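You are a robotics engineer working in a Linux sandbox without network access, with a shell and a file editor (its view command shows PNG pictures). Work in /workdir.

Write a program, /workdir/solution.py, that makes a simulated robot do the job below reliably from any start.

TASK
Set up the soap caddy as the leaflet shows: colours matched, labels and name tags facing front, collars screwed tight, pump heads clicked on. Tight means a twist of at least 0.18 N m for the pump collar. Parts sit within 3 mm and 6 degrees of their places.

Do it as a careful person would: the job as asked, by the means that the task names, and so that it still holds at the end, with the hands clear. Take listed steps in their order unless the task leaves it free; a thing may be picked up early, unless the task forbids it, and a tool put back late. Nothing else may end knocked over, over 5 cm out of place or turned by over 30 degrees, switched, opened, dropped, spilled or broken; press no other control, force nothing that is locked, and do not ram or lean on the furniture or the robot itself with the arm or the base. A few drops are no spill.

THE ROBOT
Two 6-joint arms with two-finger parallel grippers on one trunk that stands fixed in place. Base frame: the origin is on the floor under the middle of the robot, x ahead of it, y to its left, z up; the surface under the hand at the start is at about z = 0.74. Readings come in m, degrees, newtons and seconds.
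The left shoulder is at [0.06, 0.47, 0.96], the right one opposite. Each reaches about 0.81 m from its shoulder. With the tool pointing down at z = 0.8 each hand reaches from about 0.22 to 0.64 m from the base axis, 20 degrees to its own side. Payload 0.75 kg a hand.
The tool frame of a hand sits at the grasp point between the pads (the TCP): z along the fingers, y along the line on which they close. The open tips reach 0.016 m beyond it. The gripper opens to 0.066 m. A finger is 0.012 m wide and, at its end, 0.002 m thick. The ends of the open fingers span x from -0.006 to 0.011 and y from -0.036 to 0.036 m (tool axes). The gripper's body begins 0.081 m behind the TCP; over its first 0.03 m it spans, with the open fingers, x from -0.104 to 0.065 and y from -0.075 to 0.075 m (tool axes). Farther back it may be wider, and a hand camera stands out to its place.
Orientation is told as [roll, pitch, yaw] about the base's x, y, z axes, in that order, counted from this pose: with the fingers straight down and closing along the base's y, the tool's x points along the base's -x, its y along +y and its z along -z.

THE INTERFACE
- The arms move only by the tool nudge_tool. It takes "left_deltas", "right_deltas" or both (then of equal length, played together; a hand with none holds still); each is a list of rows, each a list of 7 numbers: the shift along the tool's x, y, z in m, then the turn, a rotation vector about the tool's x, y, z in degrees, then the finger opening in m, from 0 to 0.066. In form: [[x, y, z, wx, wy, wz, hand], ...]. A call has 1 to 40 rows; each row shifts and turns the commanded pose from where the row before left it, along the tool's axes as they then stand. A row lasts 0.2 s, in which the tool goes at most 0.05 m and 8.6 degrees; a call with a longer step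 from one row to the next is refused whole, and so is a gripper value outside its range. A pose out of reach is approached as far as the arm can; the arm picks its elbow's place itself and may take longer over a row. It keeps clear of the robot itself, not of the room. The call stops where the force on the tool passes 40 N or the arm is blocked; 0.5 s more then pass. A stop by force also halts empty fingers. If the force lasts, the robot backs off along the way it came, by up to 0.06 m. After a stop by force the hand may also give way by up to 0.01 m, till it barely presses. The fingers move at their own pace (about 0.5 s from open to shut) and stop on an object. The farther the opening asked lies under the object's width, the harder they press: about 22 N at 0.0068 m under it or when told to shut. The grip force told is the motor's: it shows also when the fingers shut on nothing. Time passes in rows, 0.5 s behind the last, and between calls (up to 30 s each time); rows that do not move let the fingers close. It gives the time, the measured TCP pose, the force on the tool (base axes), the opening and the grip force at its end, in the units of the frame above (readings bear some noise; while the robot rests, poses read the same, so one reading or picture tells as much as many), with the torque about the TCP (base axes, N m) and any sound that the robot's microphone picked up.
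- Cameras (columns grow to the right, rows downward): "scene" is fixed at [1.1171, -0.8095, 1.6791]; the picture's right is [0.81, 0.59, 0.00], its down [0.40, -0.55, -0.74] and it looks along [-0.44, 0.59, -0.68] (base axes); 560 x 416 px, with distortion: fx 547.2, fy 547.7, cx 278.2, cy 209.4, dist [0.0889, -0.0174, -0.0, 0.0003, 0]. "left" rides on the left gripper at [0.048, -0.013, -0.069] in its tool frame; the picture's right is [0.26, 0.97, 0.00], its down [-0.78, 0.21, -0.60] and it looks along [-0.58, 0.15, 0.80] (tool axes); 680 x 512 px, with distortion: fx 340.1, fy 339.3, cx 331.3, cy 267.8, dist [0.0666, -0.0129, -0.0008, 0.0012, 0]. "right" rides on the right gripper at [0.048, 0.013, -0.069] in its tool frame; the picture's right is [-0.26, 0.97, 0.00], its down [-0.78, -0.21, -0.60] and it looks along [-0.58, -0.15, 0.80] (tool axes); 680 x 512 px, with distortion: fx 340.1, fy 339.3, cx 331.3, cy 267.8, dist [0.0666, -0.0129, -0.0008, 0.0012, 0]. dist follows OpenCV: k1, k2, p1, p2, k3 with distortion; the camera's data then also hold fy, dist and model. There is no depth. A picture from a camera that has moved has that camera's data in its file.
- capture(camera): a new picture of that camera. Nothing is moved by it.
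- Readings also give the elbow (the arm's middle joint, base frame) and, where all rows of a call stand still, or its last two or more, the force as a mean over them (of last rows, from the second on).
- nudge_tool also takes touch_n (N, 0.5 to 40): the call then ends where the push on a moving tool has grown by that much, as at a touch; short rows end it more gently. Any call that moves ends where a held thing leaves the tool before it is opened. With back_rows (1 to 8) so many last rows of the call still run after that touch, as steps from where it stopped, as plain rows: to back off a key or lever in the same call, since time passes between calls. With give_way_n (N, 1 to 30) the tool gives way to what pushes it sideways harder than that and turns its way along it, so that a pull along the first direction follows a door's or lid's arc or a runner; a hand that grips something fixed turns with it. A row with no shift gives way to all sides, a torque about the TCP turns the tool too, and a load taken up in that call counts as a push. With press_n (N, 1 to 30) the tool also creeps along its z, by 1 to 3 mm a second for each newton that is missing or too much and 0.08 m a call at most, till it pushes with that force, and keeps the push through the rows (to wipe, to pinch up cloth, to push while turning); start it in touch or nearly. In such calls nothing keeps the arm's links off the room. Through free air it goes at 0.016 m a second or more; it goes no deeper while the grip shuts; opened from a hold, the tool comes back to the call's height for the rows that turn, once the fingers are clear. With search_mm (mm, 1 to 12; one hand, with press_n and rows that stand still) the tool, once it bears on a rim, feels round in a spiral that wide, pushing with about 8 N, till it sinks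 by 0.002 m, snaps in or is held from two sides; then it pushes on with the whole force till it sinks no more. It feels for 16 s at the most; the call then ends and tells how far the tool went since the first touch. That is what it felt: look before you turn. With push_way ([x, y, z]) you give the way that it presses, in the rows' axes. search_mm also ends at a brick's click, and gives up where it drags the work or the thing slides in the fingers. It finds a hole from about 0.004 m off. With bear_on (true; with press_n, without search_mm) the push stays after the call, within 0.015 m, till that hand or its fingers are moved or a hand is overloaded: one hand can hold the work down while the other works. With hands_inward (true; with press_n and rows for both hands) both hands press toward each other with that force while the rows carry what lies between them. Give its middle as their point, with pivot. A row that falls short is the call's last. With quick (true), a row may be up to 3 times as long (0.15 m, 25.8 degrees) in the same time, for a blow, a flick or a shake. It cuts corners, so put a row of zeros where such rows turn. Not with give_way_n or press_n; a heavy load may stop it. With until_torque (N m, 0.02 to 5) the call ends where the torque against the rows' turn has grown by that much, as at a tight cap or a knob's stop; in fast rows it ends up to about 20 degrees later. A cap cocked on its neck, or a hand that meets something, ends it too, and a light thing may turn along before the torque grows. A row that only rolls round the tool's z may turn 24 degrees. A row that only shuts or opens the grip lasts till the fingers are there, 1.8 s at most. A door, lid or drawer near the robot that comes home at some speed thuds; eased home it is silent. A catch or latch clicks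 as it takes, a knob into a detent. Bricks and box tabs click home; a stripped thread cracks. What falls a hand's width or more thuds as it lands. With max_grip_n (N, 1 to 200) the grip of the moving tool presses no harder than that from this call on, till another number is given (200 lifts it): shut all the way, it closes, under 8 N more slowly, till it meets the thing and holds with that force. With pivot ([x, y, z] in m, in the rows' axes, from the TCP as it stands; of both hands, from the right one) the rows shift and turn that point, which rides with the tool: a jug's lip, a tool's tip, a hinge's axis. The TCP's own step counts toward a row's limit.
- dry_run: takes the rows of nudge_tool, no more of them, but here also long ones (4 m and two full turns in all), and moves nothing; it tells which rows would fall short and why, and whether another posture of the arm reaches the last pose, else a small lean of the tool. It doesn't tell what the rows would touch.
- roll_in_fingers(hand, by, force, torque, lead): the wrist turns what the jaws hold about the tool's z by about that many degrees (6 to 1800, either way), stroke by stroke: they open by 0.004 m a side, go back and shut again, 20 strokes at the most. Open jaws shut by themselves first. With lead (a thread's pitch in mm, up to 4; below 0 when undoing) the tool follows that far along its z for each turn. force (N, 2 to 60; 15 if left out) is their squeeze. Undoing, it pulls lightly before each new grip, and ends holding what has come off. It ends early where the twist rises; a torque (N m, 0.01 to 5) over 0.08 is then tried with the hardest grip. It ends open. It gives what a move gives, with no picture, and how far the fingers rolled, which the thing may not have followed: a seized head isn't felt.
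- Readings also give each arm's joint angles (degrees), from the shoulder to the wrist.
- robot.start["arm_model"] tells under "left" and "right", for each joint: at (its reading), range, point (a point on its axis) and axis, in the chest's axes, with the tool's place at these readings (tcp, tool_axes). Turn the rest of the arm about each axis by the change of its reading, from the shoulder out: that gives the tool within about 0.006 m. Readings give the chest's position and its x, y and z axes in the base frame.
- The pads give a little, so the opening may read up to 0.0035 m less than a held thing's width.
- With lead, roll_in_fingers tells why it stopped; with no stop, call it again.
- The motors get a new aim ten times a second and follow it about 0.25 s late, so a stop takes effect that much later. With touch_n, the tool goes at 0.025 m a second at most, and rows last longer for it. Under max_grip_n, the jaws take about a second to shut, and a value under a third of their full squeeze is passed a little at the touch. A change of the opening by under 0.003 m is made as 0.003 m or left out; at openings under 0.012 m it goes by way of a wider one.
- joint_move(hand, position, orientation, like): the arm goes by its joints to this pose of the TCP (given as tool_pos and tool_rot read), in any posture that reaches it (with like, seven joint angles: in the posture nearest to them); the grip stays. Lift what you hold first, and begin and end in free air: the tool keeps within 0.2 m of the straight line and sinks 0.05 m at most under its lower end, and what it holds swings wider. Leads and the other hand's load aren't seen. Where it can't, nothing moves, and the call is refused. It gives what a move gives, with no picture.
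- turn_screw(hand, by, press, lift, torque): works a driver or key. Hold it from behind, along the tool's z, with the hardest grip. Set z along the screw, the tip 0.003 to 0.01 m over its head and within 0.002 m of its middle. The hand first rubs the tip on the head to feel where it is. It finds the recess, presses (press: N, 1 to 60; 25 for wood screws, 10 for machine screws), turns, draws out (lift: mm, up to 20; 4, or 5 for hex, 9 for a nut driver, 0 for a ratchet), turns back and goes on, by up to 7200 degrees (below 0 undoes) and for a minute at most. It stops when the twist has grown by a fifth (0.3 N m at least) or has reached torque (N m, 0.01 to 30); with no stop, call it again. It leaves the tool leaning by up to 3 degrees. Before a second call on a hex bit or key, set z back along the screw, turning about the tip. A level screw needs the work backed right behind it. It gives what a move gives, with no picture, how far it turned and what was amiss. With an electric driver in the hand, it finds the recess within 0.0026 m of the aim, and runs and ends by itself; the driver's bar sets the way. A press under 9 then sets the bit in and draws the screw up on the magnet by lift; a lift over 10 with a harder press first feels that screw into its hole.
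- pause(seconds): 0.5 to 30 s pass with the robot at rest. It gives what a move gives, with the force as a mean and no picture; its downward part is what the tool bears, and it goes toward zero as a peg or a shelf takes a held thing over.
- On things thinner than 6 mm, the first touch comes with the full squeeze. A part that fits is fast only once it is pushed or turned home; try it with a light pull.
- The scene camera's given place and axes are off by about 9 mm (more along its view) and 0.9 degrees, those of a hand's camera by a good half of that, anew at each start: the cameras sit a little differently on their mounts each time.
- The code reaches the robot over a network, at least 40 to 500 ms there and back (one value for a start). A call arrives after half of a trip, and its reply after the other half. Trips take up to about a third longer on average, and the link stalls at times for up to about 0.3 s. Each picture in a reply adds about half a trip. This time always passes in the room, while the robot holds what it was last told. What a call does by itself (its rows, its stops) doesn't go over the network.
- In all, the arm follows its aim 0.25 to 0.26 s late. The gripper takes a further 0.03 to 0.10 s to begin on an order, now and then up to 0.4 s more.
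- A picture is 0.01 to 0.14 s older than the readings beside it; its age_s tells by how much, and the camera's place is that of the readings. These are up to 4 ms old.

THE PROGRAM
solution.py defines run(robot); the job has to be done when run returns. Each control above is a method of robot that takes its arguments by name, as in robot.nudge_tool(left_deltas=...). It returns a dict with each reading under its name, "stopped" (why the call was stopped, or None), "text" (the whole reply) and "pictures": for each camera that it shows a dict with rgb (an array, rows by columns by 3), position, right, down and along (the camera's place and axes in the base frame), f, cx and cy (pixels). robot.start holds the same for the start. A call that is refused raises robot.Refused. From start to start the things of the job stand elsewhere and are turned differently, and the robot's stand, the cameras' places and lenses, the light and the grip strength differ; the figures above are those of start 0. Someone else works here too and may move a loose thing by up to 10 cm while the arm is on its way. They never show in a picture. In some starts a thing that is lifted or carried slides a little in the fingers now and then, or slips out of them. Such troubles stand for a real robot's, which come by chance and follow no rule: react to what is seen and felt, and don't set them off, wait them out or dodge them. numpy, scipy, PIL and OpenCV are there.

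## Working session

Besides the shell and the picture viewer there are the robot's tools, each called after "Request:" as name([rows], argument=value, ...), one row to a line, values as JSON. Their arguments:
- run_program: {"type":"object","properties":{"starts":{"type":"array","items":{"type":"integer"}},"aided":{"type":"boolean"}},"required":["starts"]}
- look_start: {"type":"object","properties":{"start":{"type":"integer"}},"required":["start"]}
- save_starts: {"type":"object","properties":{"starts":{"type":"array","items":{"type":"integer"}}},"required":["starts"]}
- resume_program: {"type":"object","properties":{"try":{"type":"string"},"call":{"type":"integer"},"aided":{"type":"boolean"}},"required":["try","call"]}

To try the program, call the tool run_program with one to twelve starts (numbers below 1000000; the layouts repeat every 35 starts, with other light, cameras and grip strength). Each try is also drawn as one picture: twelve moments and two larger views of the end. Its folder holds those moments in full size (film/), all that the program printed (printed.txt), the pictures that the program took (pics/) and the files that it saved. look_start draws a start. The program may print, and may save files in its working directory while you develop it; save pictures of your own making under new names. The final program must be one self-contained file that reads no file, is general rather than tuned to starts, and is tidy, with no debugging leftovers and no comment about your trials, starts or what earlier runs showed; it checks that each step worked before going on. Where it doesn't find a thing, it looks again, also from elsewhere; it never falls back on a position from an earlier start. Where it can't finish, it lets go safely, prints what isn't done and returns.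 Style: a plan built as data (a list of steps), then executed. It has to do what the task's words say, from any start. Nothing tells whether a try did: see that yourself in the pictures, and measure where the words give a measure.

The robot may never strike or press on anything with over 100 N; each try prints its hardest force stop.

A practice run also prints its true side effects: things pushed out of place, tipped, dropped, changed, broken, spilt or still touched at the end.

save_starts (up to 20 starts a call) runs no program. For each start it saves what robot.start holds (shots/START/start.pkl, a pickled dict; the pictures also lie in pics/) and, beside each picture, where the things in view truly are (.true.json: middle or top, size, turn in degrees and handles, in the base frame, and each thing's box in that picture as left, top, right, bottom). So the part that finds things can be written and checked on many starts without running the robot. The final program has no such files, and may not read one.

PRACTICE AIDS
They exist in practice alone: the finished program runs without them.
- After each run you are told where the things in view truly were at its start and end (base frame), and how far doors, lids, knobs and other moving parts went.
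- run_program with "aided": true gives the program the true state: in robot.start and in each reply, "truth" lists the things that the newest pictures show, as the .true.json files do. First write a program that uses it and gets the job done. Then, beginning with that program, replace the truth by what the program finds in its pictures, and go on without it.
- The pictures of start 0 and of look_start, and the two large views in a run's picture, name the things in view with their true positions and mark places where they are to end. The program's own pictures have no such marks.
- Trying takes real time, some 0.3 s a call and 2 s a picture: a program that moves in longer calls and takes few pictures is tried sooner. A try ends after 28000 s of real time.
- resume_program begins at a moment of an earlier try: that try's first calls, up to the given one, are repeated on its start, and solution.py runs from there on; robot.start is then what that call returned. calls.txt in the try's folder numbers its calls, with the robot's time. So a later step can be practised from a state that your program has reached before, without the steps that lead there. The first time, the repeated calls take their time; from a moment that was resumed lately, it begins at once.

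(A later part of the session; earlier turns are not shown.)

```bash
cd /workdir; cat dev/c_belief.py dev/d_kin.py
```

```text
# ---------------------------------------------------------------------- what is known, and how well

class Belief:
    """The bodies whose poses are estimated, and the joint covariance of their errors."""

    def __init__(self):
        self.bodies, self.doubt = [], np.zeros((0, 0))

    def add(self, body, doubt):
        body.span = slice(len(self.doubt), len(self.doubt) + len(doubt))
        self.bodies.append(body)
        self.doubt = block_diag(self.doubt, doubt)

    def keep(self):
        return self.doubt.copy(), [dict(vars(body)) for body in self.bodies]

    def restore(self, kept):
        self.doubt = kept[0].copy()
        for body, state in zip(self.bodies, kept[1]):
            vars(body).update(state)

    def correct(self, step):
        for body in self.bodies:
            if step[body.span].any():
                body.correct(step[body.span])

    def rewrite(self, span, rows, noise):
        """Make a part of the errors a linear mix of all of them, plus fresh noise."""
        cross = rows @ self.doubt
        self.doubt[span], self.doubt[:, span] = cross, cross.T
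        self.doubt[span, span] = cross @ rows.T + noise

    def measure(self, rows, misses, noise):
        """Take in measurements that are linear in the errors."""
        cross = self.doubt @ rows.T
        gain = np.linalg.solve(rows @ cross + noise, cross.T).T
        self.correct(gain @ misses)
        self.doubt -= gain @ cross.T
        self.doubt = (self.doubt + self.doubt.T) / 2


class Body:
    """Something with an estimated pose in the frame of its parent, or of the world if it has none."""

    def __init__(self, belief, parent, local, doubt, shape=None, tone=None):
        self.belief, self.parent, self.local, self.shape, self.tone = belief, parent, local, shape, tone
        belief.add(self, doubt)

    @property
    def frame(self):
        return self.parent.frame @ self.local if self.parent else self.local

    def correct(self, step):
        self.local = shifted(self.local, step)

    def own_rows(self):
        return np.eye(6)

    def rows(self, point):
        """How the belief's errors shift a point of this body, and turn the body, in the world's axes."""
        rows = self.parent.rows(point) if self.parent else np.zeros((6, len(self.belief.doubt)))
        axes = np.kron(np.eye(2), self.parent.frame[:3, :3]) if self.parent else np.eye(6)
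        rows[:, self.span] += lever(self.frame[:3, 3], point) @ axes @ self.own_rows()
        return rows

    def rows_against(self, other, point=None):
        """The same for the motion against another body or the world, in that body's axes."""
        point = self.frame[:3, 3] if point is None else point
        if other is None:
            return self.rows(point)
        return np.kron(np.eye(2), other.frame[:3, :3].T) @ (self.rows(point) - other.rows(point))

    def doubt_against(self, other):
        """How far, as a standard deviation, the body's outskirts may be off."""
        rows = self.rows_against(other, carry(self.frame, self.shape.middle))
        rows[3:] *= 0.6 * self.shape.radius
        return np.sqrt(np.abs(np.linalg.eigvalsh(rows @ self.belief.doubt @ rows.T)[-1]))

    def attach(self, parent):
        """Let the body ride on another from now on, where it is."""
        self.belief.rewrite(self.span, self.rows_against(parent), 0.0)
        self.parent, self.local = parent, inverse(parent.frame) @ self.frame if parent else self.frame

    def put(self, parent, local, doubt):
        """Forget what was known of the body and start again."""
        self.parent, self.local = parent, local
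        self.belief.rewrite(self.span, np.zeros((6, len(self.belief.doubt))), doubt)

    def loosen(self, doubt, centre=None):
        """The body may have moved about a point of its own: the doubt is in its parent's axes."""
        arm = np.eye(6) if centre is None else lever(carry(self.local, centre), self.local[:3, 3])
        self.belief.doubt[self.span, self.span] += arm @ doubt @ arm.T

    def rides_on(self, other):
        return self.parent is not None and (self.parent is other or self.parent.rides_on(other))


class Shot:
    """A view, the body of its camera, and the bodies that may hide others in it."""

    def __init__(self, view, camera, screens=()):
        self.view, self.camera, self.screens = view, camera, list(screens)

    def may_show(self, body):
        middle = carry(inverse(self.camera.frame) @ body.frame, body.shape.middle)
        half_view = self.view.size / 2 / self.view.focal
        return (np.abs(middle[:2]) - 1.1 * half_view * middle[2] < 1.5 * body.shape.radius).all()

    def outline(self, body, frame=None, spacing=4.0, whole=False):
        """The body's outline; if whole, also where it is hidden or beyond the picture's border."""
        back = inverse(self.camera.frame)
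        screens = [(other.shape, back @ other.frame, margin) for other, margin in self.screens if other is not body]
        return Outline(self.view, body.shape, body.tone, back @ (body.frame if frame is None else frame),
                       [] if whole else screens, spacing, -1e4 if whole else 3)

    def outlines(self, bodies, spacing):
        """The outlines that show, and how the belief's errors move their bodies before the camera."""
        found = [(self.outline(body, spacing=spacing), body) for body in bodies]
        return [(outline, body.rows_against(self.camera)) for outline, body in found if len(outline) >= 4]


def pixel_modes(belief, outlines):
    """The ways in which the belief lets outlines move, largest first: their sizes in pixels, and for one
    standard deviation of each the shifts of the pixels and the step of the belief."""
    rows = np.vstack([moves for _, moves in outlines])
    cross = belief.doubt @ rows.T
    values, vectors = np.linalg.eigh(rows @ cross)
    values, vectors = values[values > 1e-10], vectors[:, values > 1e-10]
    root = vectors * np.sqrt(values)
    shifts = [outline.flow @ root[6 * k:6 * k + 6] for k, (outline, _) in enumerate(outlines)]
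    flat = np.vstack(shifts).reshape(-1, len(values))
    powers, modes = np.linalg.eigh(2 * flat.T @ flat / len(flat))
    modes = modes[:, ::-1]
    return (np.sqrt(np.abs(powers[::-1])), [shift @ modes for shift in shifts],
            cross @ (vectors / np.sqrt(values)) @ modes)


def search(belief, shot, bodies):
    """The step of the belief that best lays the bodies' outlines on the picture, from a coarse grid."""
    outlines = shot.outlines(bodies, 9.0 if len(bodies) > 1 else 5.0)
    if not outlines:
        return np.zeros(len(belief.doubt))
    sizes, shifts, steps = pixel_modes(belief, outlines)
    sizes = sizes[:3][sizes[:3] > 1.5]
    if not len(sizes):
        return np.zeros(len(belief.doubt))
    pitch = max(3.0, (np.prod(6 * sizes) / 5000) ** (1 / len(sizes)))
    axes = [np.arange(-int(3 * s / pitch), int(3 * s / pitch) + 1) * pitch / s for s in sizes]
    grid = np.stack(np.meshgrid(*axes), -1).reshape(-1, len(sizes))
    grid = grid[(grid ** 2).sum(1) < 11]
    score = sum(outline.scores(outline.pixels + np.einsum("nim,gm->gni", shift[..., :len(sizes)], grid),
                               2.0 if pitch < 5 else 3.0) for (outline, _), shift in zip(outlines, shifts))
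    return steps[:, :len(sizes)] @ grid[(score * (1 - 0.015 * (grid ** 2).sum(1))).argmax()]


def adjust(belief, shot, bodies, widths, start=None):
    """Correct the belief till the bodies' outlines lie on the picture's edges.

    widths: how far off an edge may be, in pixels, round by round; start: a first step to begin from.
    """
    moved = np.zeros(len(belief.doubt)) if start is None else start
    belief.correct(moved)
    for width in widths:
        outlines = shot.outlines(bodies, 4.0 if width < 3 else 7.0)
        if not outlines:
            return
        peaks = [outline.peaks(int(2.5 * width + 2)) for outline, _ in outlines]
        rows = np.vstack([moves for _, moves in outlines])
        cross = belief.doubt @ rows.T
        prior, so_far = rows @ cross, rows @ moved
        step = np.zeros(len(rows))
        for _ in range(5):
            normals, pulls = [], []
            for (outline, _), (offsets, weights), own in zip(outlines, peaks, step.reshape(-1, 6)):
                miss = offsets - (outline.pull @ own)[:, None]
                share = weights * np.exp(-0.5 * (miss / width) ** 2)
                share /= (share.sum(1, keepdims=True) + 0.15) * 3 * width ** 2
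                normals.append(outline.pull.T @ (outline.pull * share.sum(1)[:, None]))
                pulls.append(outline.pull.T @ (share * offsets).sum(1))
            normal = block_diag(*normals)
            force = np.linalg.solve(np.eye(len(rows)) + normal @ prior, np.concatenate(pulls) + normal @ so_far)
            step = prior @ force - so_far
        belief.correct(cross @ force - moved)
        moved = cross @ force
    belief.doubt -= cross @ np.linalg.solve(2 * np.eye(len(rows)) + normal @ prior, normal @ cross.T)
    belief.doubt = (belief.doubt + belief.doubt.T) / 2


# ---------------------------------------------------------------------- the arms' geometry

SIGN = {"right": 1, "left": -1}
UPPER_ARM, FOREARM, HAND = 305.94, 300.0, 199.7
ELBOW_BEND = np.radians(78.69)
JOINT_AXIS = (2, 1, 1, 0, 1, 0)
LIMITS = np.radians([[-110, -104, 2, -175, 0, -175], [110, 70, 150, 175, 126, 175]])
LONGEST_SPAN = 600.0
TOOL_DOWN = np.diag([-1.0, 1.0, -1.0])
TOOL_IN_LINK = pose((HAND, 0, 0), about("y", 90))


def chain(joints):
    """The frames of the six links and of the tool, from the shoulder, for one set of angles or many."""
    angles = np.moveaxis(joints + np.array([0, -ELBOW_BEND, ELBOW_BEND - np.pi / 2, 0, 0, 0]), -1, 0)
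    frames = [np.eye(4)]
    for angle, axis, length in zip(angles, JOINT_AXIS, (0, 0, UPPER_ARM, FOREARM, 0, 0)):
        link = np.tile(pose((length, 0, 0)), np.shape(angle) + (1, 1))
        a, b = (axis + 1) % 3, (axis + 2) % 3
        link[..., a, a] = link[..., b, b] = np.cos(angle)
        link[..., b, a], link[..., a, b] = np.sin(angle), -np.sin(angle)
        frames.append(frames[-1] @ link)
    return frames[1:] + [frames[-1] @ TOOL_IN_LINK]


def jacobian(frames):
    """How the joints shift the tool (rows 0-2) and turn it (rows 3-5)."""
    axes = np.array([frame[:3, axis] for frame, axis in zip(frames, JOINT_AXIS)])
    return np.c_[np.cross(axes, frames[6][:3, 3] - np.array([frame[:3, 3] for frame in frames[:6]])), axes].T


def joints_for(tools):
    """The joint angles for tool poses (from the shoulder), and the distances to the wrist that they ask for."""
    wrist = tools[..., :3, 3] - HAND * tools[..., :3, 2]
    span = np.linalg.norm(wrist, axis=-1)
    reach = np.clip(span, 100, UPPER_ARM + FOREARM - 1e-3)
    waist, slope = np.arctan2(wrist[..., 1], wrist[..., 0]), np.arcsin(wrist[..., 2] / span)
    upper = slope + np.arccos((UPPER_ARM ** 2 + reach ** 2 - FOREARM ** 2) / (2 * UPPER_ARM * reach))
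    lower = slope - np.arccos((FOREARM ** 2 + reach ** 2 - UPPER_ARM ** 2) / (2 * FOREARM * reach))
    along = np.stack([np.cos(waist) * np.cos(lower), np.sin(waist) * np.cos(lower), np.sin(lower)], -1)
    across = np.stack([-np.sin(waist), np.cos(waist), 0 * waist], -1)
    hand = np.stack([along, across, np.cross(along, across)], -2) @ tools[..., :3, :3] @ TOOL_IN_LINK[:3, :3].T
    shoulder = ELBOW_BEND - upper
    return np.stack([waist, shoulder, np.pi / 2 - shoulder - lower, np.arctan2(hand[..., 1, 0], -hand[..., 2, 0]),
                     np.arccos(np.clip(hand[..., 0, 0], -1, 1)), np.arctan2(hand[..., 0, 1], hand[..., 0, 2])],
                    -1), span


def strain(joints, span):
    """A cost that grows toward the joints' limits and the stretched arm, and is endless too near them."""
    room = np.degrees(np.minimum(joints - LIMITS[0], LIMITS[1] - joints)) / [8, 2.5, 5, 7, 10, 7]
    cost = (np.maximum(3 - room, 0) ** 2).sum(-1) / 4 + np.maximum(span - 565, 0) ** 2 / 1200
    return np.where((room.min(-1) > 1) & (span < LONGEST_SPAN), cost, np.inf)


def leaning(tilt, azimuth, camera_up):
    """Tool axes with the wrist tilted away from the vertical, toward an azimuth (degrees)."""
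    return about("z", azimuth - 180) @ about("y", -tilt) @ TOOL_DOWN @ about("z", 180 if camera_up else 0)


def shoulder_of(side):
    return pose((60, -470 * SIGN[side], 960))


def read_tool(side, reply):
    turn = Rotation.from_euler("xyz", reply[side + "_tool_rot"], degrees=True).as_matrix()
    return pose(1000 * np.array(reply[side + "_tool_pos"]), turn @ TOOL_DOWN)


def read_joints(side, reply):
    """Joint angles from a reply, sharpened by its finer reading of the tool's pose."""
    sign = SIGN[side]
    joints = np.radians(np.array(reply[side + "_joint angles"])[[0, 1, 3, 4, 5, 6]] * [sign, 1, 1, sign, 1, sign])
    frames = chain(joints)
    miss = step_between(frames[6], inverse(shoulder_of(side)) @ read_tool(side, reply))
    weight = np.repeat([0.012, 1.0], 3)
    rows = np.vstack([jacobian(frames) * weight[:, None], np.eye(6)])
    return joints + np.linalg.lstsq(rows, np.r_[miss * weight, np.zeros(6)], rcond=None)[0]


class Linkage(Body):
    """An arm's end in its shoulder's frame. What is estimated are the errors of the joints' readings:
    a constant, a sine and a cosine of the angle, and a slack that changes as the joint moves."""

    SLACK = np.radians([0.03, 0.04, 0.06, 0.2, 0.25, 0.1])

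    def __init__(self, belief, shoulder, joints):
        sigmas = np.r_[np.radians([1, 1, 1, 2.5, 2.5, 2.5] + [0.3] * 12), self.SLACK]
        self.joints, self.errors, self.belief, self.parent = joints, np.zeros(24), belief, shoulder
        self.update()
        belief.add(self, np.diag(sigmas ** 2))

    @staticmethod
    def terms(joints):
        return np.stack([np.ones_like(joints), np.sin(joints), np.cos(joints), np.ones_like(joints)], -2)

    def true_joints(self, joints):
        return joints + (self.terms(joints) * self.errors.reshape(4, 6)).sum(-2)

    def update(self):
        self.frames = chain(self.true_joints(self.joints))
        self.local = self.frames[6]

    def correct(self, step):
        self.errors = self.errors + step
        self.update()

    def own_rows(self):
        return (jacobian(self.frames)[:, None] * self.terms(self.joints)).reshape(6, 24)

    def moved_to(self, joints):
        memory = np.exp(-np.degrees(np.abs(joints - self.joints)) / 3 - 0.01)
        span = slice(self.span.stop - 6, self.span.stop)
        rows = np.zeros((6, len(self.belief.doubt)))
        rows[:, span] = np.diag(memory)
        self.belief.rewrite(span, rows, np.diag((1 - memory ** 2) * self.SLACK ** 2))
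        self.joints, self.errors = joints, self.errors * np.r_[np.ones(18), memory]
        self.update()


# ---------------------------------------------------------------------- the gripper and its camera

OPEN = 66.0
FINGERTIP = np.array([3.5, 0.0, 15.8])
BLADE = ((-60, 7.1, 33.6, -27.8, 24.1), (15.8, 0, 2.3, -1.4, 8.36))
KNUCKLE = ((-66, 7.9, 31, 0, 26), (-46, 5.8, 27, 0, 26), (-38, 5, 25, 0, 22.5), (-32, 4.4, 22, 0, 17))
PALM = Shape([box(-26, 20, -76, 76, -100, -66), box(-120, -20, -25, 25, -140, -92), box(20, 70, -25, 25, -110, -66),
              box(-32, 32, -32, 32, -240, -100)])


def fingers(opening, pieces=(BLADE, KNUCKLE)):
    """Both fingers in the tool's frame. A piece lists sections: z, inner and outer y, low and high x."""
    return Shape([[[(x, way * (opening / 2 + y), z)
                    for x, y in [(high, outer), (0.8 * low, outer), (low, inner), (high, inner)][::way]]
                   for z, inner, outer, low, high in piece] for piece in pieces for way in (1, -1)])


def hand_balls(opening):
    """Balls that cover a hand and the room that it needs: x, y, z in the tool's frame, and the radius."""
    balls = [(x, y, -85, 16) for x in (-11, 4) for y in range(-60, 61, 20)]
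    balls += [(55, 10, -79, 15), (55, -10, -79, 15), (35, 0, -100, 20), (-45, 0, -120, 22), (-70, 0, -125, 22),
              (-98, 0, -115, 28), (-5, 0, -112, 32), (0, 0, -145, 30), (0, 0, -175, 30)]
    for z in (14.5, 9, 3, -5, -15, -28, -43, -58):
        inner, outer, low, high = [np.interp(z, *np.array(BLADE)[:, [0, k]].T) for k in (1, 2, 3, 4)]
        radius = (outer - inner) / 2
        balls += [(x, way * (opening + inner + outer) / 2, z, radius) for way in (1, -1)
                  for x in np.linspace(low + 0.6 * radius, high - 0.6 * radius, 3)]
    balls = np.array(balls)
    balls[:, 3] += 1.0 + 0.04 * (FINGERTIP[2] - balls[:, 2])
    return balls


def fit_mount(view, stated, opening):
    """Where a hand's camera truly sits in the tool's frame, from the open fingers that it sees."""
    belief = Belief()
    blades = Body(belief, None, np.eye(4), spread(0, 0), fingers(opening, [BLADE]), -BRIGHT)
    knuckles = Body(belief, None, np.eye(4), spread(0, 0), fingers(opening, [KNUCKLE]))
    camera = Body(belief, None, stated, spread(4, 0.35))
    shot = Shot(view, camera, [(knuckles, 3.0)])
    outline = shot.outline(blades, spacing=9.0)
    shifts = np.stack(np.meshgrid(*[np.arange(-12.0, 13)] * 3), -1).reshape(-1, 3)
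    score = outline.scores(view.project(outline.seen - shifts[:, None]), 3.0) * (1 - 6e-4 * (shifts ** 2).sum(1))
    start = np.zeros(len(belief.doubt))
    start[camera.span][:3] = stated[:3, :3] @ shifts[score.argmax()]
    adjust(belief, shot, [blades], (8, 6, 4, 3, 2, 1.5, 1), start)
    return camera.frame, shot.outline(blades).match()
```

```bash
cd /workdir; cat dev/e_parts.py dev/f_arm.py
```

```text
# ---------------------------------------------------------------------- the kit

COLOURS = ("teal", "orange", "purple")
TONES = {"teal": unit([0, -1, 0.1]), "orange": unit([0, 0.8, -0.6]), "purple": unit([0, 0.3, 0.95])}
WARM = unit([0, 0.75, -0.65])
PITCH, POCKET_X, POCKET_HALF, SLOT_X, CADDY_TOP = 72.0, -10.0, 25.4, 35.1, 34.0
TRAY_FLOOR, BOTTLE_TOP = 4.0, 119.0


def kit_shapes():
    slab = box(-45.2, 45.2, -112.2, 112.2, 0, CADDY_TOP)
    holes = [ring for y in (-PITCH, 0, PITCH) for ring in (
        rounded(POCKET_HALF, POCKET_HALF, 6.1, CADDY_TOP, POCKET_X, y),
        box(SLOT_X - 2.2, SLOT_X + 2.2, y - 22.3, y + 22.3, 0, CADDY_TOP)[1])]
    label = np.array([(25, 16.8, 92.3), (25, -16.8, 92.3), (25, -16.8, 44.8), (25, 16.8, 44.8)])
    nozzle = [circle(radius, x)[:, [2, 0, 1]] + [0, 0, z] for radius, x, z in ((5.3, 8, 16.9), (3.05, 39.5, 14.2))]
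    prong = np.array([(5.3, 10.9), (-8.4, 10.9), (-11.3, 9.8), (-7.3, 7.15), (6.5, 7.15)])
    corner = np.array([(11.6, 6), (5.3, 10.9), (6.5, 7.15)])
    sheet = [np.array([(x, 210.3, z), (x - 2, 210.3, z), (x - 2, -210.3, z), (x, -210.3, z)])
             for x, z in ((-99.5, 4.4), (-251.3, 265.1))]
    return {
        "caddy": Shape([slab], [(slab[1], 1)] + [(ring, -1) for ring in holes]),
        "tray": Shape([[rounded(150, 135, 11.8, 0), rounded(150, 135, 11.8, 9.8)]]),
        "rack": Shape([box(-17.1, 17.1, -112.2, 112.2, 114.4, 118.4)], creases=True),
        "holder": Shape([box(-4, 4, -24, 24, 0, 12)]),
        "leaflet": Shape([sheet]),
        "bottle": Shape([[rounded(25, 25, 9.5, 0), rounded(25, 25, 9.5, 97.9), circle(13, 105)],
                         turned((11.7, 103), (11.7, BOTTLE_TOP))], [(circle(9.6, BOTTLE_TOP), -1), (label, 1)]),
        "tag": Shape([box(-2, 2, -22, 22, 0, 36)], creases=True),
        "pump": Shape([turned((12.1, 111.5), (12.1, 113.1)), turned((6.6, 113.1), (6.6, 128.5)),
                       turned((3.9, 128.5), (3.9, 142), (3.1, 143)), turned((2, 70), (8, 83.4), (8, 111.5)),
                       turned((2, 0), (2, 70))], [(circle(12.1, 113.1), 0)]),
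        "collar": Shape([turned((15.8, 0), (15.8, 14.8), (15.1, 16))], [(circle(6.5, 16), 0), (circle(15.1, 16), 0)]),
        "head": Shape([turned((11.8, 0), (11.8, 16)), turned((13, 16), (13, 18.9), (11, 21)), nozzle]),
        "clip": Shape([prism(piece[::way] * [1, way], 0, 12) for piece in (prong, corner) for way in (1, -1)]
                      + [prism([(11.6, 6), (6.5, 7.15), (6.5, -7.15), (11.6, -6)], 0, 12),
                         box(10.6, 24.7, -3.6, 3.6, 0, 12)]),
    }


SHAPES = kit_shapes()


def block(half_x, half_y, low, high, radius=0.0, x=0.0, y=0.0, slope=0.0):
    """An upright block with rounded sides, as its frame, its half sizes and the sides' radius."""
    return (pose((x, y, 0), about("y", slope)) @ upright(0, 0, (low + high) / 2),
            np.array([half_x, half_y, (high - low) / 2]), radius)


def rod(radius, low, high):
    return block(radius, radius, low, high, radius)


BULK = {
    "caddy": [block(45.2, 112.2, 0, CADDY_TOP)],
    "tray": [block(150, 135, -20, TRAY_FLOOR)] + [rim for way in (1, -1) for rim in (
        block(2, 135, 0, 10, x=148 * way), block(150, 2, 0, 10, y=133 * way))],
    "holder": [block(6, 26, 0, 12)],
    "rack": [block(17.1, 112.2, 0, 118.4)],
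    "leaflet": [block(5, 213, 0, 309, x=-98, slope=-30.2)],
    "bottle": [block(25, 25, 0, 101, 6), rod(12, 101, BOTTLE_TOP)],
    "tag": [block(2.1, 22, 0, 36)],
    "pump": [rod(2, 0, 70), rod(8, 70, 111.5), rod(12.1, 111.5, 113.1), rod(6.6, 113.1, 128.5), rod(3.9, 128.5, 143)],
    "collar": [rod(15.8, 0, 16)],
    "head": [rod(13, 0, 21), block(15, 4.5, 11, 21, x=25)],
    "clip": [block(11.5, 10.9, 0, 12), block(7, 3.6, 0, 12, x=17.7)],
}


# ---------------------------------------------------------------------- moving a soft arm

class Trouble(Exception):
    """A step did not go as it should."""


def between(start, end, share):
    return shifted(start, share * step_between(start, end))


def straight(poses, pace):
    """Poses along straight lines from the first pose through the others, about pace millimetres apart."""
    path = []
    for start, end in zip(poses, poses[1:]):
        step = step_between(start, end)
        count = int(max(size(step[:3]), 200 * size(step[3:])) / pace) + 1
        path += [between(start, end, (k + 1) / count) for k in range(count)]


class Arm:
    """One arm. Its joints trail their aims by an amount that depends on the way they last moved, so
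    every aim is set ahead by that lag, and the lag is learnt from the readings."""

    LAG = np.radians([[0.1, 0.65, 0.55, 0.12, 0.25, 0.12], [-0.1, -0.35, 0.1, -0.12, -0.1, -0.12]])
    STIFFNESS = np.array([80.0, 220.0, 200.0, 50.0, 50.0, 10.0]) * 1000

    def __init__(self, robot, belief, stand, side):
        self.robot, self.side, self.other, self.held, self.hold = robot, side, None, None, None
        self.reply, self.joints = robot.start, read_joints(side, robot.start)
        self.aim, self.ways, self.learnt = self.joints, np.zeros(6, int), np.zeros((2, 6))
        self.opening = self.width = 1000 * robot.start[side + "_gripper_width"]
        self.shoulder = Body(belief, stand, shoulder_of(side), spread(6, 0.5))
        self.linkage = Linkage(belief, self.shoulder, self.joints)
        self.tool = Body(belief, self.linkage, np.eye(4), spread(1, 0.3), fingers(self.width))
        self.palm = Body(belief, self.tool, np.eye(4), np.zeros((0, 0)), PALM)
        view = View(robot.start["pictures"][side])
        stated = inverse(read_tool(side, robot.start)) @ view.stated
        self.camera = Body(belief, self.tool, fit_mount(view, stated, self.width)[0], spread(0.2, 0.06))

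    @property
    def frame(self):
        return self.tool.frame

    def solve(self, tools):
        """The joint readings at which the tool truly has these poses, and what they cost."""
        true, span = joints_for(inverse(self.shoulder.frame) @ tools @ inverse(self.tool.local))
        joints = true
        for _ in range(2):
            joints = joints + true - self.linkage.true_joints(joints)
        return joints, strain(joints, span)

    def balls(self, joints, opening=None):
        """Balls that cover the arm and what it holds, for rows of joint angles."""
        frames = [self.shoulder.frame @ frame for frame in chain(self.linkage.true_joints(joints))]
        hand = hand_balls(self.width if opening is None else opening)
        if self.held and opening is None:
            skin = skin_of(self.held.kind, self.held.local)
            hand = np.vstack([hand, np.c_[skin, np.full(len(skin), 2.0)]])
        parts = [(frames[1], [(x, 0, 0, 58) for x in (180, 240, 300)]),
                 (frames[2], [(x, 0, 0, 42) for x in range(60, 301, 30)]), (frames[6] @ self.tool.local, hand)]
        return np.concatenate([np.concatenate([
            np.array(balls)[:, :3] @ frame[:, :3, :3].transpose(0, 2, 1) + frame[:, None, :3, 3],
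            np.tile(np.array(balls)[:, 3:], (len(joints), 1, 1))], -1) for frame, balls in parts], 1)

    def lag(self, joints, ways):
        """How far each joint rests from its aim after moving down (way 0) or up (way 1)."""
        frames = chain(joints)
        heading = frames[0][:3, 0]
        load = heading @ (0.006 * frames[2] + 0.0105 * frames[4] + 0.004 * frames[6])[:3, 3]
        lag = self.LAG + self.learnt
        lag[:, 1] += np.radians([0.16, 0.1]) * load
        return lag[ways, np.arange(6)]

    def learn(self, miss, gain):
        miss = np.clip(miss, -0.012, 0.012)
        self.learnt[self.ways, np.arange(6)] += gain * miss
        self.learnt[1 - self.ways, np.arange(6)] += 0.4 * gain * miss
        self.learnt = np.clip(self.learnt, -0.02, 0.02)

    def note(self, reply):
        for arm in (self, self.other):
            arm.reply, arm.width = reply, 1000 * reply[arm.side + "_gripper_width"]
            arm.tool.shape = fingers(arm.width)
            arm.joints = read_joints(arm.side, reply)
            arm.linkage.moved_to(arm.joints)

    def check(self, may_stop=False):
        """Raise if the last call lost what is held, or ended early when it should not."""
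        cut_short = self.reply["stopped"] or "out of reach" in self.reply["text"]
        if cut_short:
            self.aim = self.joints
        if self.held and not self.opening and self.width < 0.4 * self.hold.width:
            raise Trouble(f"the {self.held} slipped out of the fingers")
        if cut_short and not may_stop:
            raise Trouble(f"the {self.side} arm was held up: {self.reply['stopped'] or 'out of reach'}")
        return not cut_short

    def send(self, aims, still=0, **options):
        """Play aims of the joints as rows of the tool; False if a stop that was asked for came."""
        rows, last = [], chain(self.aim)[6]
        for aim in aims:
            target = chain(aim)[6]
            step = step_between(np.eye(4), inverse(last) @ target)
            count = int(max(size(step[:3]) / 48, np.degrees(size(step[3:])) / 8.4)) + 1
            start = last
            for k in range(count):
                now = between(start, target, (k + 1) / count)
                step = step_between(np.eye(4), inverse(last) @ now)
                rows.append(np.r_[step[:3] / 1000, np.degrees(step[3:]), self.opening / 1000].tolist())
                last = now
        rows += [[0.0] * 6 + [self.opening / 1000]] * still
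        self.aim = aims[-1] if aims else self.aim
        for first in range(0, len(rows), 40):
            self.note(self.robot.nudge_tool(**{self.side + "_deltas": rows[first:first + 40]}, **options))
            if not self.check(may_stop="until_torque" in options):
                return False
        return True

    def follow(self, path, exact=True, free=True, start=None, **options):
        """Move through joint angles. If exact, a joint that reverses first takes up its play.
        free: nothing is touched, so that what is missed at the end is lag."""
        aims, last, moved = [], self.joints if start is None else start, np.zeros(6, bool)
        self.asked = path[-1]
        for joints in path:
            if (joints < LIMITS[0]).any() or (joints > LIMITS[1]).any() or np.abs(joints - last).max() > 0.5:
                raise Trouble(f"the {self.side} arm cannot go that way")
            moving = np.abs(joints - last) > np.radians(0.01)
            ways = np.where(moving, joints > last, self.ways).astype(int)
            lag = self.lag(joints, ways)
            if exact and (ways != self.ways)[:3].any():
                aims.append(last - lag)
            aims.append(joints - lag)
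            last, self.ways, moved = np.where(moving, joints, last), ways, moved | moving
        arrived = self.send(aims, still=int(exact), **options)
        if arrived and free:
            self.learn((self.joints - path[-1]) * moved, 0.6)
        return arrived

    def miss(self, target, point):
        """The step that would bring the tool to a pose, about a point of the tool."""
        return step_between(self.frame @ pose(point), target @ pose(point))

    def line(self, *targets, pace=20.0, **options):
        """Move the tool along straight lines, by about pace millimetres a row."""
        return self.follow(list(self.solve(straight([self.frame, *targets], pace))[0]), **options)

    def glide(self, *targets, pace=2.0):
        """Go on slowly in touch with something: from the pose last asked for, not from the one reached."""
        start = self.shoulder.frame @ chain(self.linkage.true_joints(self.asked))[6] @ self.tool.local
        self.follow(list(self.solve(straight([start, *targets], pace))[0]), free=False, start=self.asked)

    def grip(self, opening, **options):
        self.opening = float(opening)
        self.send([], still=1, **options)

    def aim_at(self, aim):
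        """Give the joints an absolute aim nearby: it is met more exactly than the end of a row."""
        if np.abs(aim - self.joints).max() > 0.35:
            raise Trouble(f"the {self.side} arm is far from where it should be")
        tool, sign = shoulder_of(self.side) @ chain(aim)[6], SIGN[self.side]
        try:
            reply = self.robot.joint_move(
                hand=self.side, position=(tool[:3, 3] / 1000).tolist(),
                orientation=Rotation.from_matrix(tool[:3, :3] @ TOOL_DOWN).as_euler("xyz", degrees=True).tolist(),
                like=np.insert(np.degrees(aim) * [sign, 1, 1, sign, 1, sign], 2, 0).tolist())
        except self.robot.Refused:
            self.send([aim], still=1)
        else:
            self.aim = aim
            self.note(reply)
            self.check()

    def relax(self):
        """Aim at where the arm is, so that it presses on nothing."""
        self.aim_at(self.joints - self.lag(self.joints, np.zeros(6, int)) / 2
                    - self.lag(self.joints, np.ones(6, int)) / 2)

    def run_up(self, target, point, way, length=5.0):
        """Joint angles a little short of a pose, from which every joint has to move to get there, while
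        a point of the tool goes straight along the way."""
        turns = np.radians(1.2) * np.array(list(itertools.product((-1, 0, 1), repeat=3)))
        starts = [shifted(target @ pose(point), np.r_[-length * way, turn]) @ pose(-point) for turn in turns]
        joints = self.solve(np.array(starts + [target]))[0]
        moves = np.abs(joints[:-1] - joints[-1]) / np.radians([0.2, 0.4, 0.6, 0.5, 0.6, 0.3])
        return joints[np.argmax(np.minimum(moves, 1).prod(1) - 0.01 * np.abs(turns).sum(1))] - joints[-1]

    def stroke(self, target, run_up, gain=0.0):
        """Back off by the run-up and go to a pose; the share gain of what is missed is learnt as lag."""
        joints, self.ways = self.solve(target)[0], (run_up < 0).astype(int)
        self.aim_at(joints + run_up - self.lag(joints, 1 - self.ways))
        self.aim_at(joints - self.lag(joints, self.ways))
        self.learn(self.joints - joints, gain)

    def give(self, joints, force, point):
        """How far the joints yield when a point of the tool pushes with a force (world axes)."""
        frames = chain(joints)
        force = self.shoulder.frame[:3, :3].T @ force
        return jacobian(frames).T @ np.r_[force, np.cross(frames[6][:3, :3] @ point, force)] / self.STIFFNESS

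    def press(self, target, force=np.zeros(3), point=FINGERTIP):
        """Go on to a pose, so as to push there with a force."""
        joints = self.solve(target)[0]
        self.aim_at(joints - self.lag(joints, self.ways) + self.give(joints, force, point))

    def shove(self, target, point):
        """Go straight to a pose against friction, aiming ever farther by what the joints yield."""
        start = self.frame
        count = int(size(self.miss(target, point)[:3]) / 14) + 1
        for k in range(1, count + 7):
            miss = self.solve(between(start, target, min(k / count, 1)))[0] - self.joints
            miss *= min(1, 0.05 / np.abs(miss).max())
            self.send([self.aim + share * miss for share in (0.33, 0.67, 1)])
            if size(self.miss(target, point)[:3]) < 2.5:
                return
```

```bash
cd /workdir; cat dev/g_room.py dev/h_cell.py dev/i_holds.py
```

```text
# ---------------------------------------------------------------------- keeping clear of things

SURROUNDINGS = [block(900, 900, -100, 0), block(900, 200, 0, 90, y=645), block(900, 200, 0, 90, y=-645),
                block(200, 900, 0, 90, x=450), block(200, 900, 0, 90, x=-360)]
RAISE_HAND = np.radians([0, -1, 0, 0, 1, 0])


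def skin_of(kind, frame, spacing=14.0):
    """Points all over the bulk of a thing."""
    points = []
    for centre, half, radius in BULK[kind]:
        grid = np.stack(np.meshgrid(*[np.linspace(-h, h, int(2 * h / spacing) + 2) for h in half]), -1).reshape(-1, 3)
        grid = grid[(np.abs(grid) > half - 1e-6).any(1)]
        core = np.clip(grid[:, :2], radius - half[:2], half[:2] - radius)
        grid[:, :2] = core + radius * unit(grid[:, :2] - core)
        points.append(carry(frame @ centre, grid))
    return np.vstack(points)


class Room:
    """The table and the things on it as blocks, and balls that stand for an arm."""

    def __init__(self, things, balls=np.zeros((0, 4))):
        blocks = SURROUNDINGS + [(thing.frame @ centre, half, radius) for thing in things
                                 for centre, half, radius in BULK[thing.kind]]
        self.blocks = [(inverse(frame), half, radius) for frame, half, radius in blocks]
        self.middles = np.array([frame[:3, 3] for frame, _, _ in blocks])
        self.extents = np.array([np.abs(frame[:3, :3]) @ half for frame, half, _ in blocks])
        self.balls = balls

    def gaps(self, balls, enough=30.0):
        """How far each set of balls (..., ball, 4) keeps from everything; no more is told than enough."""
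        flat = balls.reshape(-1, 4)
        gaps = np.full(len(flat), enough)
        low, high = (flat[:, :3] - flat[:, 3:] - enough).T.copy(), (flat[:, :3] + flat[:, 3:] + enough).T.copy()
        for (back, half, radius), middle, extent in zip(self.blocks, self.middles, self.extents):
            near = np.flatnonzero(low[2] < middle[2] + extent[2])
            for axis in (1, 0):
                near = near[(low[axis, near] < (middle + extent)[axis]) & (high[axis, near] > (middle - extent)[axis])]
            if len(near):
                beyond = np.abs(carry(back, flat[near, :3])) - half
                side = beyond[:, :2] + radius
                side = np.hypot(*np.maximum(side, 0).T) + np.minimum(side.max(1), 0) - radius
                gap = np.hypot(np.maximum(side, 0), np.maximum(beyond[:, 2], 0))
                gap += np.minimum(np.maximum(side, beyond[:, 2]), 0)
                gaps[near] = np.minimum(gaps[near], gap - flat[near, 3])
        if len(self.balls):
            apart = cdist(flat[:, :3], self.balls[:, :3]) - self.balls[:, 3]
            gaps = np.minimum(gaps, apart.min(1) - flat[:, 3])
        return gaps.reshape(balls.shape[:-1]).min(-1)


def eased(waypoints, pace=1.0):
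    """Joint angles, row by row, along straight legs that start and end gently."""
    rows = []
    for start, end in zip(waypoints, waypoints[1:]):
        tools = chain(start + np.linspace(0, 1, 9)[:, None] * (end - start))[6]
        length = np.linalg.norm(np.diff(tools[:, :3, 3], axis=0), axis=1).sum()
        count = int(max(length / 28, np.degrees(np.abs(end - start)).max() / 6.5) / pace) + 2
        share = np.arange(1, count + 1) / count
        rows += list(start + (share - 0.1 * np.sin(2 * np.pi * share))[:, None] * (end - start))
    return np.array(rows)


def route(arm, room, end):
    """Joint angles that lead an arm, with what it holds, clear of the room to other angles; or None."""
    start = arm.joints
    needed = min(14.0, room.gaps(arm.balls(np.array([start, end]))).min() - 1.5)
    lifts = sorted(itertools.product((0, 5, 10, 18, 28), repeat=2), key=sum)
    ways = [[start + a * RAISE_HAND] * (a > 0) + [end + b * RAISE_HAND] * (b > 0) for a, b in lifts]
    chance = np.random.default_rng(0)
    for _ in range(60):
        middle = (start + end) / 2 + 15 * RAISE_HAND + np.radians([15, 15, 15, 25, 20, 0]) * chance.normal(size=6)
        ways.append([start + chance.uniform(0, 12) * RAISE_HAND, middle, end + chance.uniform(0, 12) * RAISE_HAND])
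    for vias in ways:
        if all((via > LIMITS[0] + 0.1).all() and (via < LIMITS[1] - 0.1).all() for via in vias):
            if all(room.gaps(arm.balls(eased([start, *vias, end], pace))).min() > needed for pace in (2.0, 0.3)):
                return list(eased([start, *vias, end]))
    return None


# ---------------------------------------------------------------------- the table and what is on it

class Thing(Body):
    def __init__(self, belief, kind, local, doubt, colour=None, tone=None):
        super().__init__(belief, None, local, doubt, SHAPES[kind], TONES[colour] if colour else tone)
        self.kind, self.colour, self.lost = kind, colour, False

    def __str__(self):
        return f"{self.colour} {self.kind}" if self.colour else self.kind


def flat(shift, turn):
    """The doubt of something that stands on a level surface."""
    return spread((shift, shift, 0.05), (0.05, 0.05, turn))


class Cell:
    """The robot, the kit, and looking at the kit."""

    def __init__(self, robot, stand):
        self.robot, self.belief = robot, Belief()
        self.stand = Body(self.belief, None, stand, spread((4, 4, 3), (0.2, 0.2, 0.5)))
        self.arms = {side: Arm(robot, self.belief, self.stand, side) for side in SIGN}
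        self.things = []
        for side, arm in self.arms.items():
            arm.other = self.arms["left" if side == "right" else "right"]

    def add(self, kind, local, doubt, colour=None, tone=None):
        self.things.append(Thing(self.belief, kind, local, doubt, colour, tone))
        return self.things[-1]

    def all(self, kind, colour=None):
        return [thing for thing in self.things if thing.kind == kind and colour in (None, thing.colour)]

    def shot(self, arm):
        view = View(self.robot.capture(camera=arm.side)["pictures"][arm.side])
        shot = Shot(view, arm.camera)
        shot.screens = [(body, margin) for body, margin in [
            (arm.tool, 1.0), (arm.other.tool, 2.0), (arm.other.palm, 4.0),
            *[(thing, -2.0 if thing.kind == "caddy" else 0.4) for thing in self.things
              if thing.kind not in ("tray", "holder") and not thing.lost]] if shot.may_show(body)]
        return shot

    def fit(self, shot, things):
        """Fit things to a picture, first those whose places are well known, then the others one by one.
        Returns how well each that should show there matches."""
        shown = [thing for thing in things if thing.kind != "holder" and not thing.lost and shot.may_show(thing)
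                 and len(shot.outline(thing)) >= 12]
        vague = [thing for thing in shown if thing.doubt_against(thing.parent) > 3]
        matches = self.fit_together(shot, [thing for thing in shown if thing not in vague], 0.45)
        for thing in vague:
            if len(shot.outline(thing)) > 0.55 * len(shot.outline(thing, whole=True)):
                matches.update(self.fit_together(shot, [thing], 0.65))
        return matches

    def fit_together(self, shot, things, least):
        kept, matches = self.belief.keep(), {}
        while things:
            start = search(self.belief, shot, things)
            adjust(self.belief, shot, things, (4, 3, 2, 1.4, 1) if start.any() else (2.5, 1.6, 1.2, 1), start)
            matches.update({thing: shot.outline(thing).match() for thing in things})
            worst = min(matches[thing] for thing in things)
            if worst > least:
                break
            self.belief.restore(kept)
            things = [thing for thing in things if matches[thing] > min(least, worst + 0.15)]
        return matches

    def look(self, arm, things=None):
        self.last_shot = self.shot(arm)
        return self.fit(self.last_shot, self.things if things is None else things)

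    def room(self, arm=None, without=(), later=()):
        """What is in an arm's way: the things, and the other arm where it is and will later be."""
        things = [thing for thing in self.things if thing not in without and not thing.lost
                  and not any(thing.rides_on(each.tool) for each in self.arms.values())]
        if arm is None:
            return Room(things)
        balls = arm.other.balls(np.array([arm.other.joints, *later])).reshape(-1, 4)
        return Room(things, balls[balls[:, 3] > 7] + [0, 0, 0, 8])

    def travel(self, arm, joints, ask_way=True):
        """Take an arm to joint angles by a clear route; the other arm makes way if need be."""
        room = self.room(arm)
        path = route(arm, room, joints) if Room([], room.balls).gaps(arm.balls(joints[None]))[0] > 0 else None
        if path is None and ask_way:
            self.park(arm.other)
            path = route(arm, self.room(arm), joints)
        if path is None:
            raise Trouble(f"no clear route for the {arm.side} arm")
        arm.follow(path, exact=False)

    def park(self, arm):
        self.travel(arm, joints_for(pose((330, 0, 110), TOOL_DOWN))[0], ask_way=False)

    def viewpoint(self, arm, point, distance, rise, across=(), later=(), spare=15.0):
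        """Joint angles from which an arm's camera sees a point, as near as may be to a distance and an
        angle of rise, and square to the lines in across; None if there are none. spare: how near the
        point the line of sight may pass through things."""
        grid = np.array(list(itertools.product(distance * np.array([0.8, 1, 1.25, 1.6]), range(10, 90, 11),
                                               range(0, 360, 20), range(0, 360, 45))))
        far, up, around, roll = grid.T
        axes = Rotation.from_euler("ZYZ", np.c_[around, -90 - up, roll], degrees=True).as_matrix() @ about("x", -8)
        back = np.c_[np.cos(np.radians(around)), np.sin(np.radians(around)), np.tan(np.radians(up))]
        cameras = np.tile(np.eye(4), (len(grid), 1, 1))
        cameras[:, :3, :3], cameras[:, :3, 3] = axes, point + far[:, None] * unit(back)
        joints, costs = arm.solve(cameras @ inverse(arm.camera.local))
        costs += 6 * np.log(far / distance) ** 2 + ((up - rise) / 20) ** 2 + 0.15 * ((joints - arm.joints) ** 2).sum(1)
        costs += 5 * sum((unit(back) @ unit(line)) ** 2 for line in across)
        order = np.argsort(costs)[:np.isfinite(costs).sum()]
        room = self.room(arm, later=later)
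        for batch in np.array_split(order, len(order) // 60 + 1) if len(order) else ():
            sight = point + np.linspace(spare, far[batch] - 20, 20).T[..., None] * unit(back[batch])[:, None]
            clear = (room.gaps(arm.balls(joints[batch])) > 15) & \
                (room.gaps(np.concatenate([sight, np.zeros(sight.shape[:2] + (1,))], -1)) > 0)
            if clear.any():
                return joints[batch[clear.argmax()]]
        return None


# ---------------------------------------------------------------------- choosing an arm and a hold

ALL_ROUND = range(0, 360, 15)
GRIPS = {
    "caddy": [((POCKET_X, y + aside, CADDY_TOP), ALL_ROUND, 0.0, 19) for y in (-PITCH, 0, PITCH) for aside in (-7, 0, 7)],
    "tag": [((0, 0, 30), (0, 180), 44.0, 4), ((0, 0, 30), (90, 270), 4.2, 4)],
    "bottle": [((0, 0, 112.5), ALL_ROUND, 23.4, 3)],
    "pump": [((0, 0, 122), ALL_ROUND, 13.2, 4)],
    "collar": [((0, 0, 9.5), ALL_ROUND, 31.0, 4)],
    "clip": [((0, 0, 8), (0, 180), 21.8, 3), ((-1.5, 0, 8), (32, 135, 148, 160, 200, 212, 225, 328), 25.5, 4)],
    "head": [((0, 0, 9), [a + b for a in (0, 180) for b in range(-45, 46, 15)], 23.6, 4)],
}
HOVER, RELAY_COST = 35.0, 2.0
Hold = namedtuple("Hold", "tool point width opening cost")
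Leg = namedtuple("Leg", "arm hold site cost")


class Site(namedtuple("Site", "base seat way")):
    """A thing's pose on a base (or in the world), and the straight way by which it leaves, in its own axes."""

    @property
    def frame(self):
        return self.base.frame @ self.seat if self.base else self.seat


def holds_of(kind):
    """The ways to hold a kind of thing. GRIPS gives, in the thing's frame, the point between the pads, the
    azimuths toward which the hand may lean, the width, and how far behind the fingers' tips the point is."""
    holds = []
    for point, azimuths, width, depth in GRIPS[kind]:
        for azimuth, lean, camera_up in itertools.product(azimuths, range(0, 73, 6), (False, True)):
            axes = leaning(lean, azimuth, camera_up)
            holds.append(Hold(pose(point - axes @ (FINGERTIP - depth * UP), axes), np.array(point), width,
                              min(width + 18, 60) if width else 0, (lean / 60) ** 2))
    return holds


HOLDS = {kind: holds_of(kind) for kind in GRIPS}


def hold_costs(arm, room, holds, sites, checked=True):
    """What it costs an arm to have a thing at each site with each hold; endless where it can't."""
    stops = np.array([[site.frame, site.frame @ pose(site.way), raised(site.frame, HOVER)] for site in sites])
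    joints, costs = arm.solve(stops[:, None] @ np.array([hold.tool for hold in holds])[:, None])
    twist = np.ptp(joints, axis=2).max(-1)
    costs = np.where(twist < 1.2, costs.max(-1) + 0.5 * twist ** 2, np.inf) + [hold.cost for hold in holds]
    openings = np.array([hold.opening for hold in holds])
    for opening in set(openings) if checked else ():
        pairs = np.argwhere(np.isfinite(costs) & (openings == opening))
        for batch in np.array_split(pairs, len(pairs) // 500 + 1) if len(pairs) else ():
            gaps = room.gaps(arm.balls(joints[tuple(batch.T)][:, :2].reshape(-1, 6), opening), enough=1.0)
            costs[tuple(batch[gaps.reshape(-1, 2).min(1) < 0].T)] = np.inf
    return costs


def usable(holds, costs, most):
    """The holds that can be used and their costs; of those that differ in azimuth alone, the cheapest few."""
    counts, picks = Counter(), []
    for k in np.argsort(costs)[:np.isfinite(costs).sum()]:
        sort = (holds[k].width, *holds[k].tool[2, :3].round(2))
        counts[sort] += 1
        picks += [k] * (counts[sort] <= most)
    return [holds[k] for k in picks], costs[picks]


def best_legs(choices, room, sites, checked=True):
    """For each site the cheapest leg, out of choices of an arm, its holds and what they cost elsewhere."""
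    legs = [Leg(None, None, site, np.inf) for site in sites]
    for arm, holds, elsewhere in choices:
        if holds:
            for k, costs in enumerate(hold_costs(arm, room, holds, sites, checked) + elsewhere):
                if costs.min() < legs[k].cost:
                    legs[k] = Leg(arm, holds[costs.argmin()], sites[k], costs.min())
    return legs


def plan_carry(arms, room, holds, source, goals, rests):
    """The first leg of the best way from the source to one of the goals, directly or by one of the rests
    where the thing can be put down and taken anew. Its cost is endless if there is no way."""
    fetch = [(arm, holds, hold_costs(arm, room, holds, [source])[0]) for arm in arms]
    direct = best_legs([(arm, *usable(holds, costs, 24)) for arm, _, costs in fetch], room, goals)
    best = min(direct, key=lambda leg: leg.cost)
    if best.cost < RELAY_COST + 2:
        return best
    fetch = [(arm, *usable(holds, costs, 2)) for arm, _, costs in fetch]
    bring = [(arm, *usable(holds, hold_costs(arm, room, holds, goals[:1])[0], 2)) for arm in arms]
    rests = rests()
    hopes = [sum(leg.cost for leg in legs) + RELAY_COST
             for legs in zip(best_legs(fetch, room, rests, False), best_legs(bring, room, rests, False))] if rests else []
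    order = [k for k in np.argsort(hopes) if np.isfinite(hopes[k])]
    while order and hopes[order[0]] < best.cost - 0.3:
        sites, order = [rests[k] for k in order[:60]], order[60:]
        for first, second in zip(best_legs(fetch, room, sites), best_legs(bring, room, sites)):
            if first.cost + second.cost + RELAY_COST < best.cost:
                best = first._replace(cost=first.cost + second.cost + RELAY_COST)
    return best


def free_spots(room, trays, kind, middle):
    """Sites on the table and on the trays, about a line between the arms, where a thing stands free."""
    frames = []
    for x, y in itertools.product(range(-80, 181, 20), middle + np.arange(-200, 201, 20)):
        on_tray = any((np.abs(carry(inverse(tray.frame), (x, y, 0))[:2]) < (150, 135)).all() for tray in trays)
        frames.append(upright(x, y, TRAY_FLOOR * on_tray))
    reach = np.linalg.norm(SHAPES[kind].start[:, :2], axis=1).max()
    skin = np.vstack([circle(radius, z)[::2] for radius in (reach, reach / 2, 0)
                      for z in np.arange(9, SHAPES[kind].start[:, 2].max() + 25, 14)])
    gaps = room.gaps(np.array([np.c_[carry(frame, skin), np.full(len(skin), 8.5)] for frame in frames]))
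    return [Site(None, frame @ upright(0, 0, 0, yaw), 25 * UP) for frame, gap in zip(frames, gaps) if gap > 0
            for yaw in range(0, 360, 30)]
```

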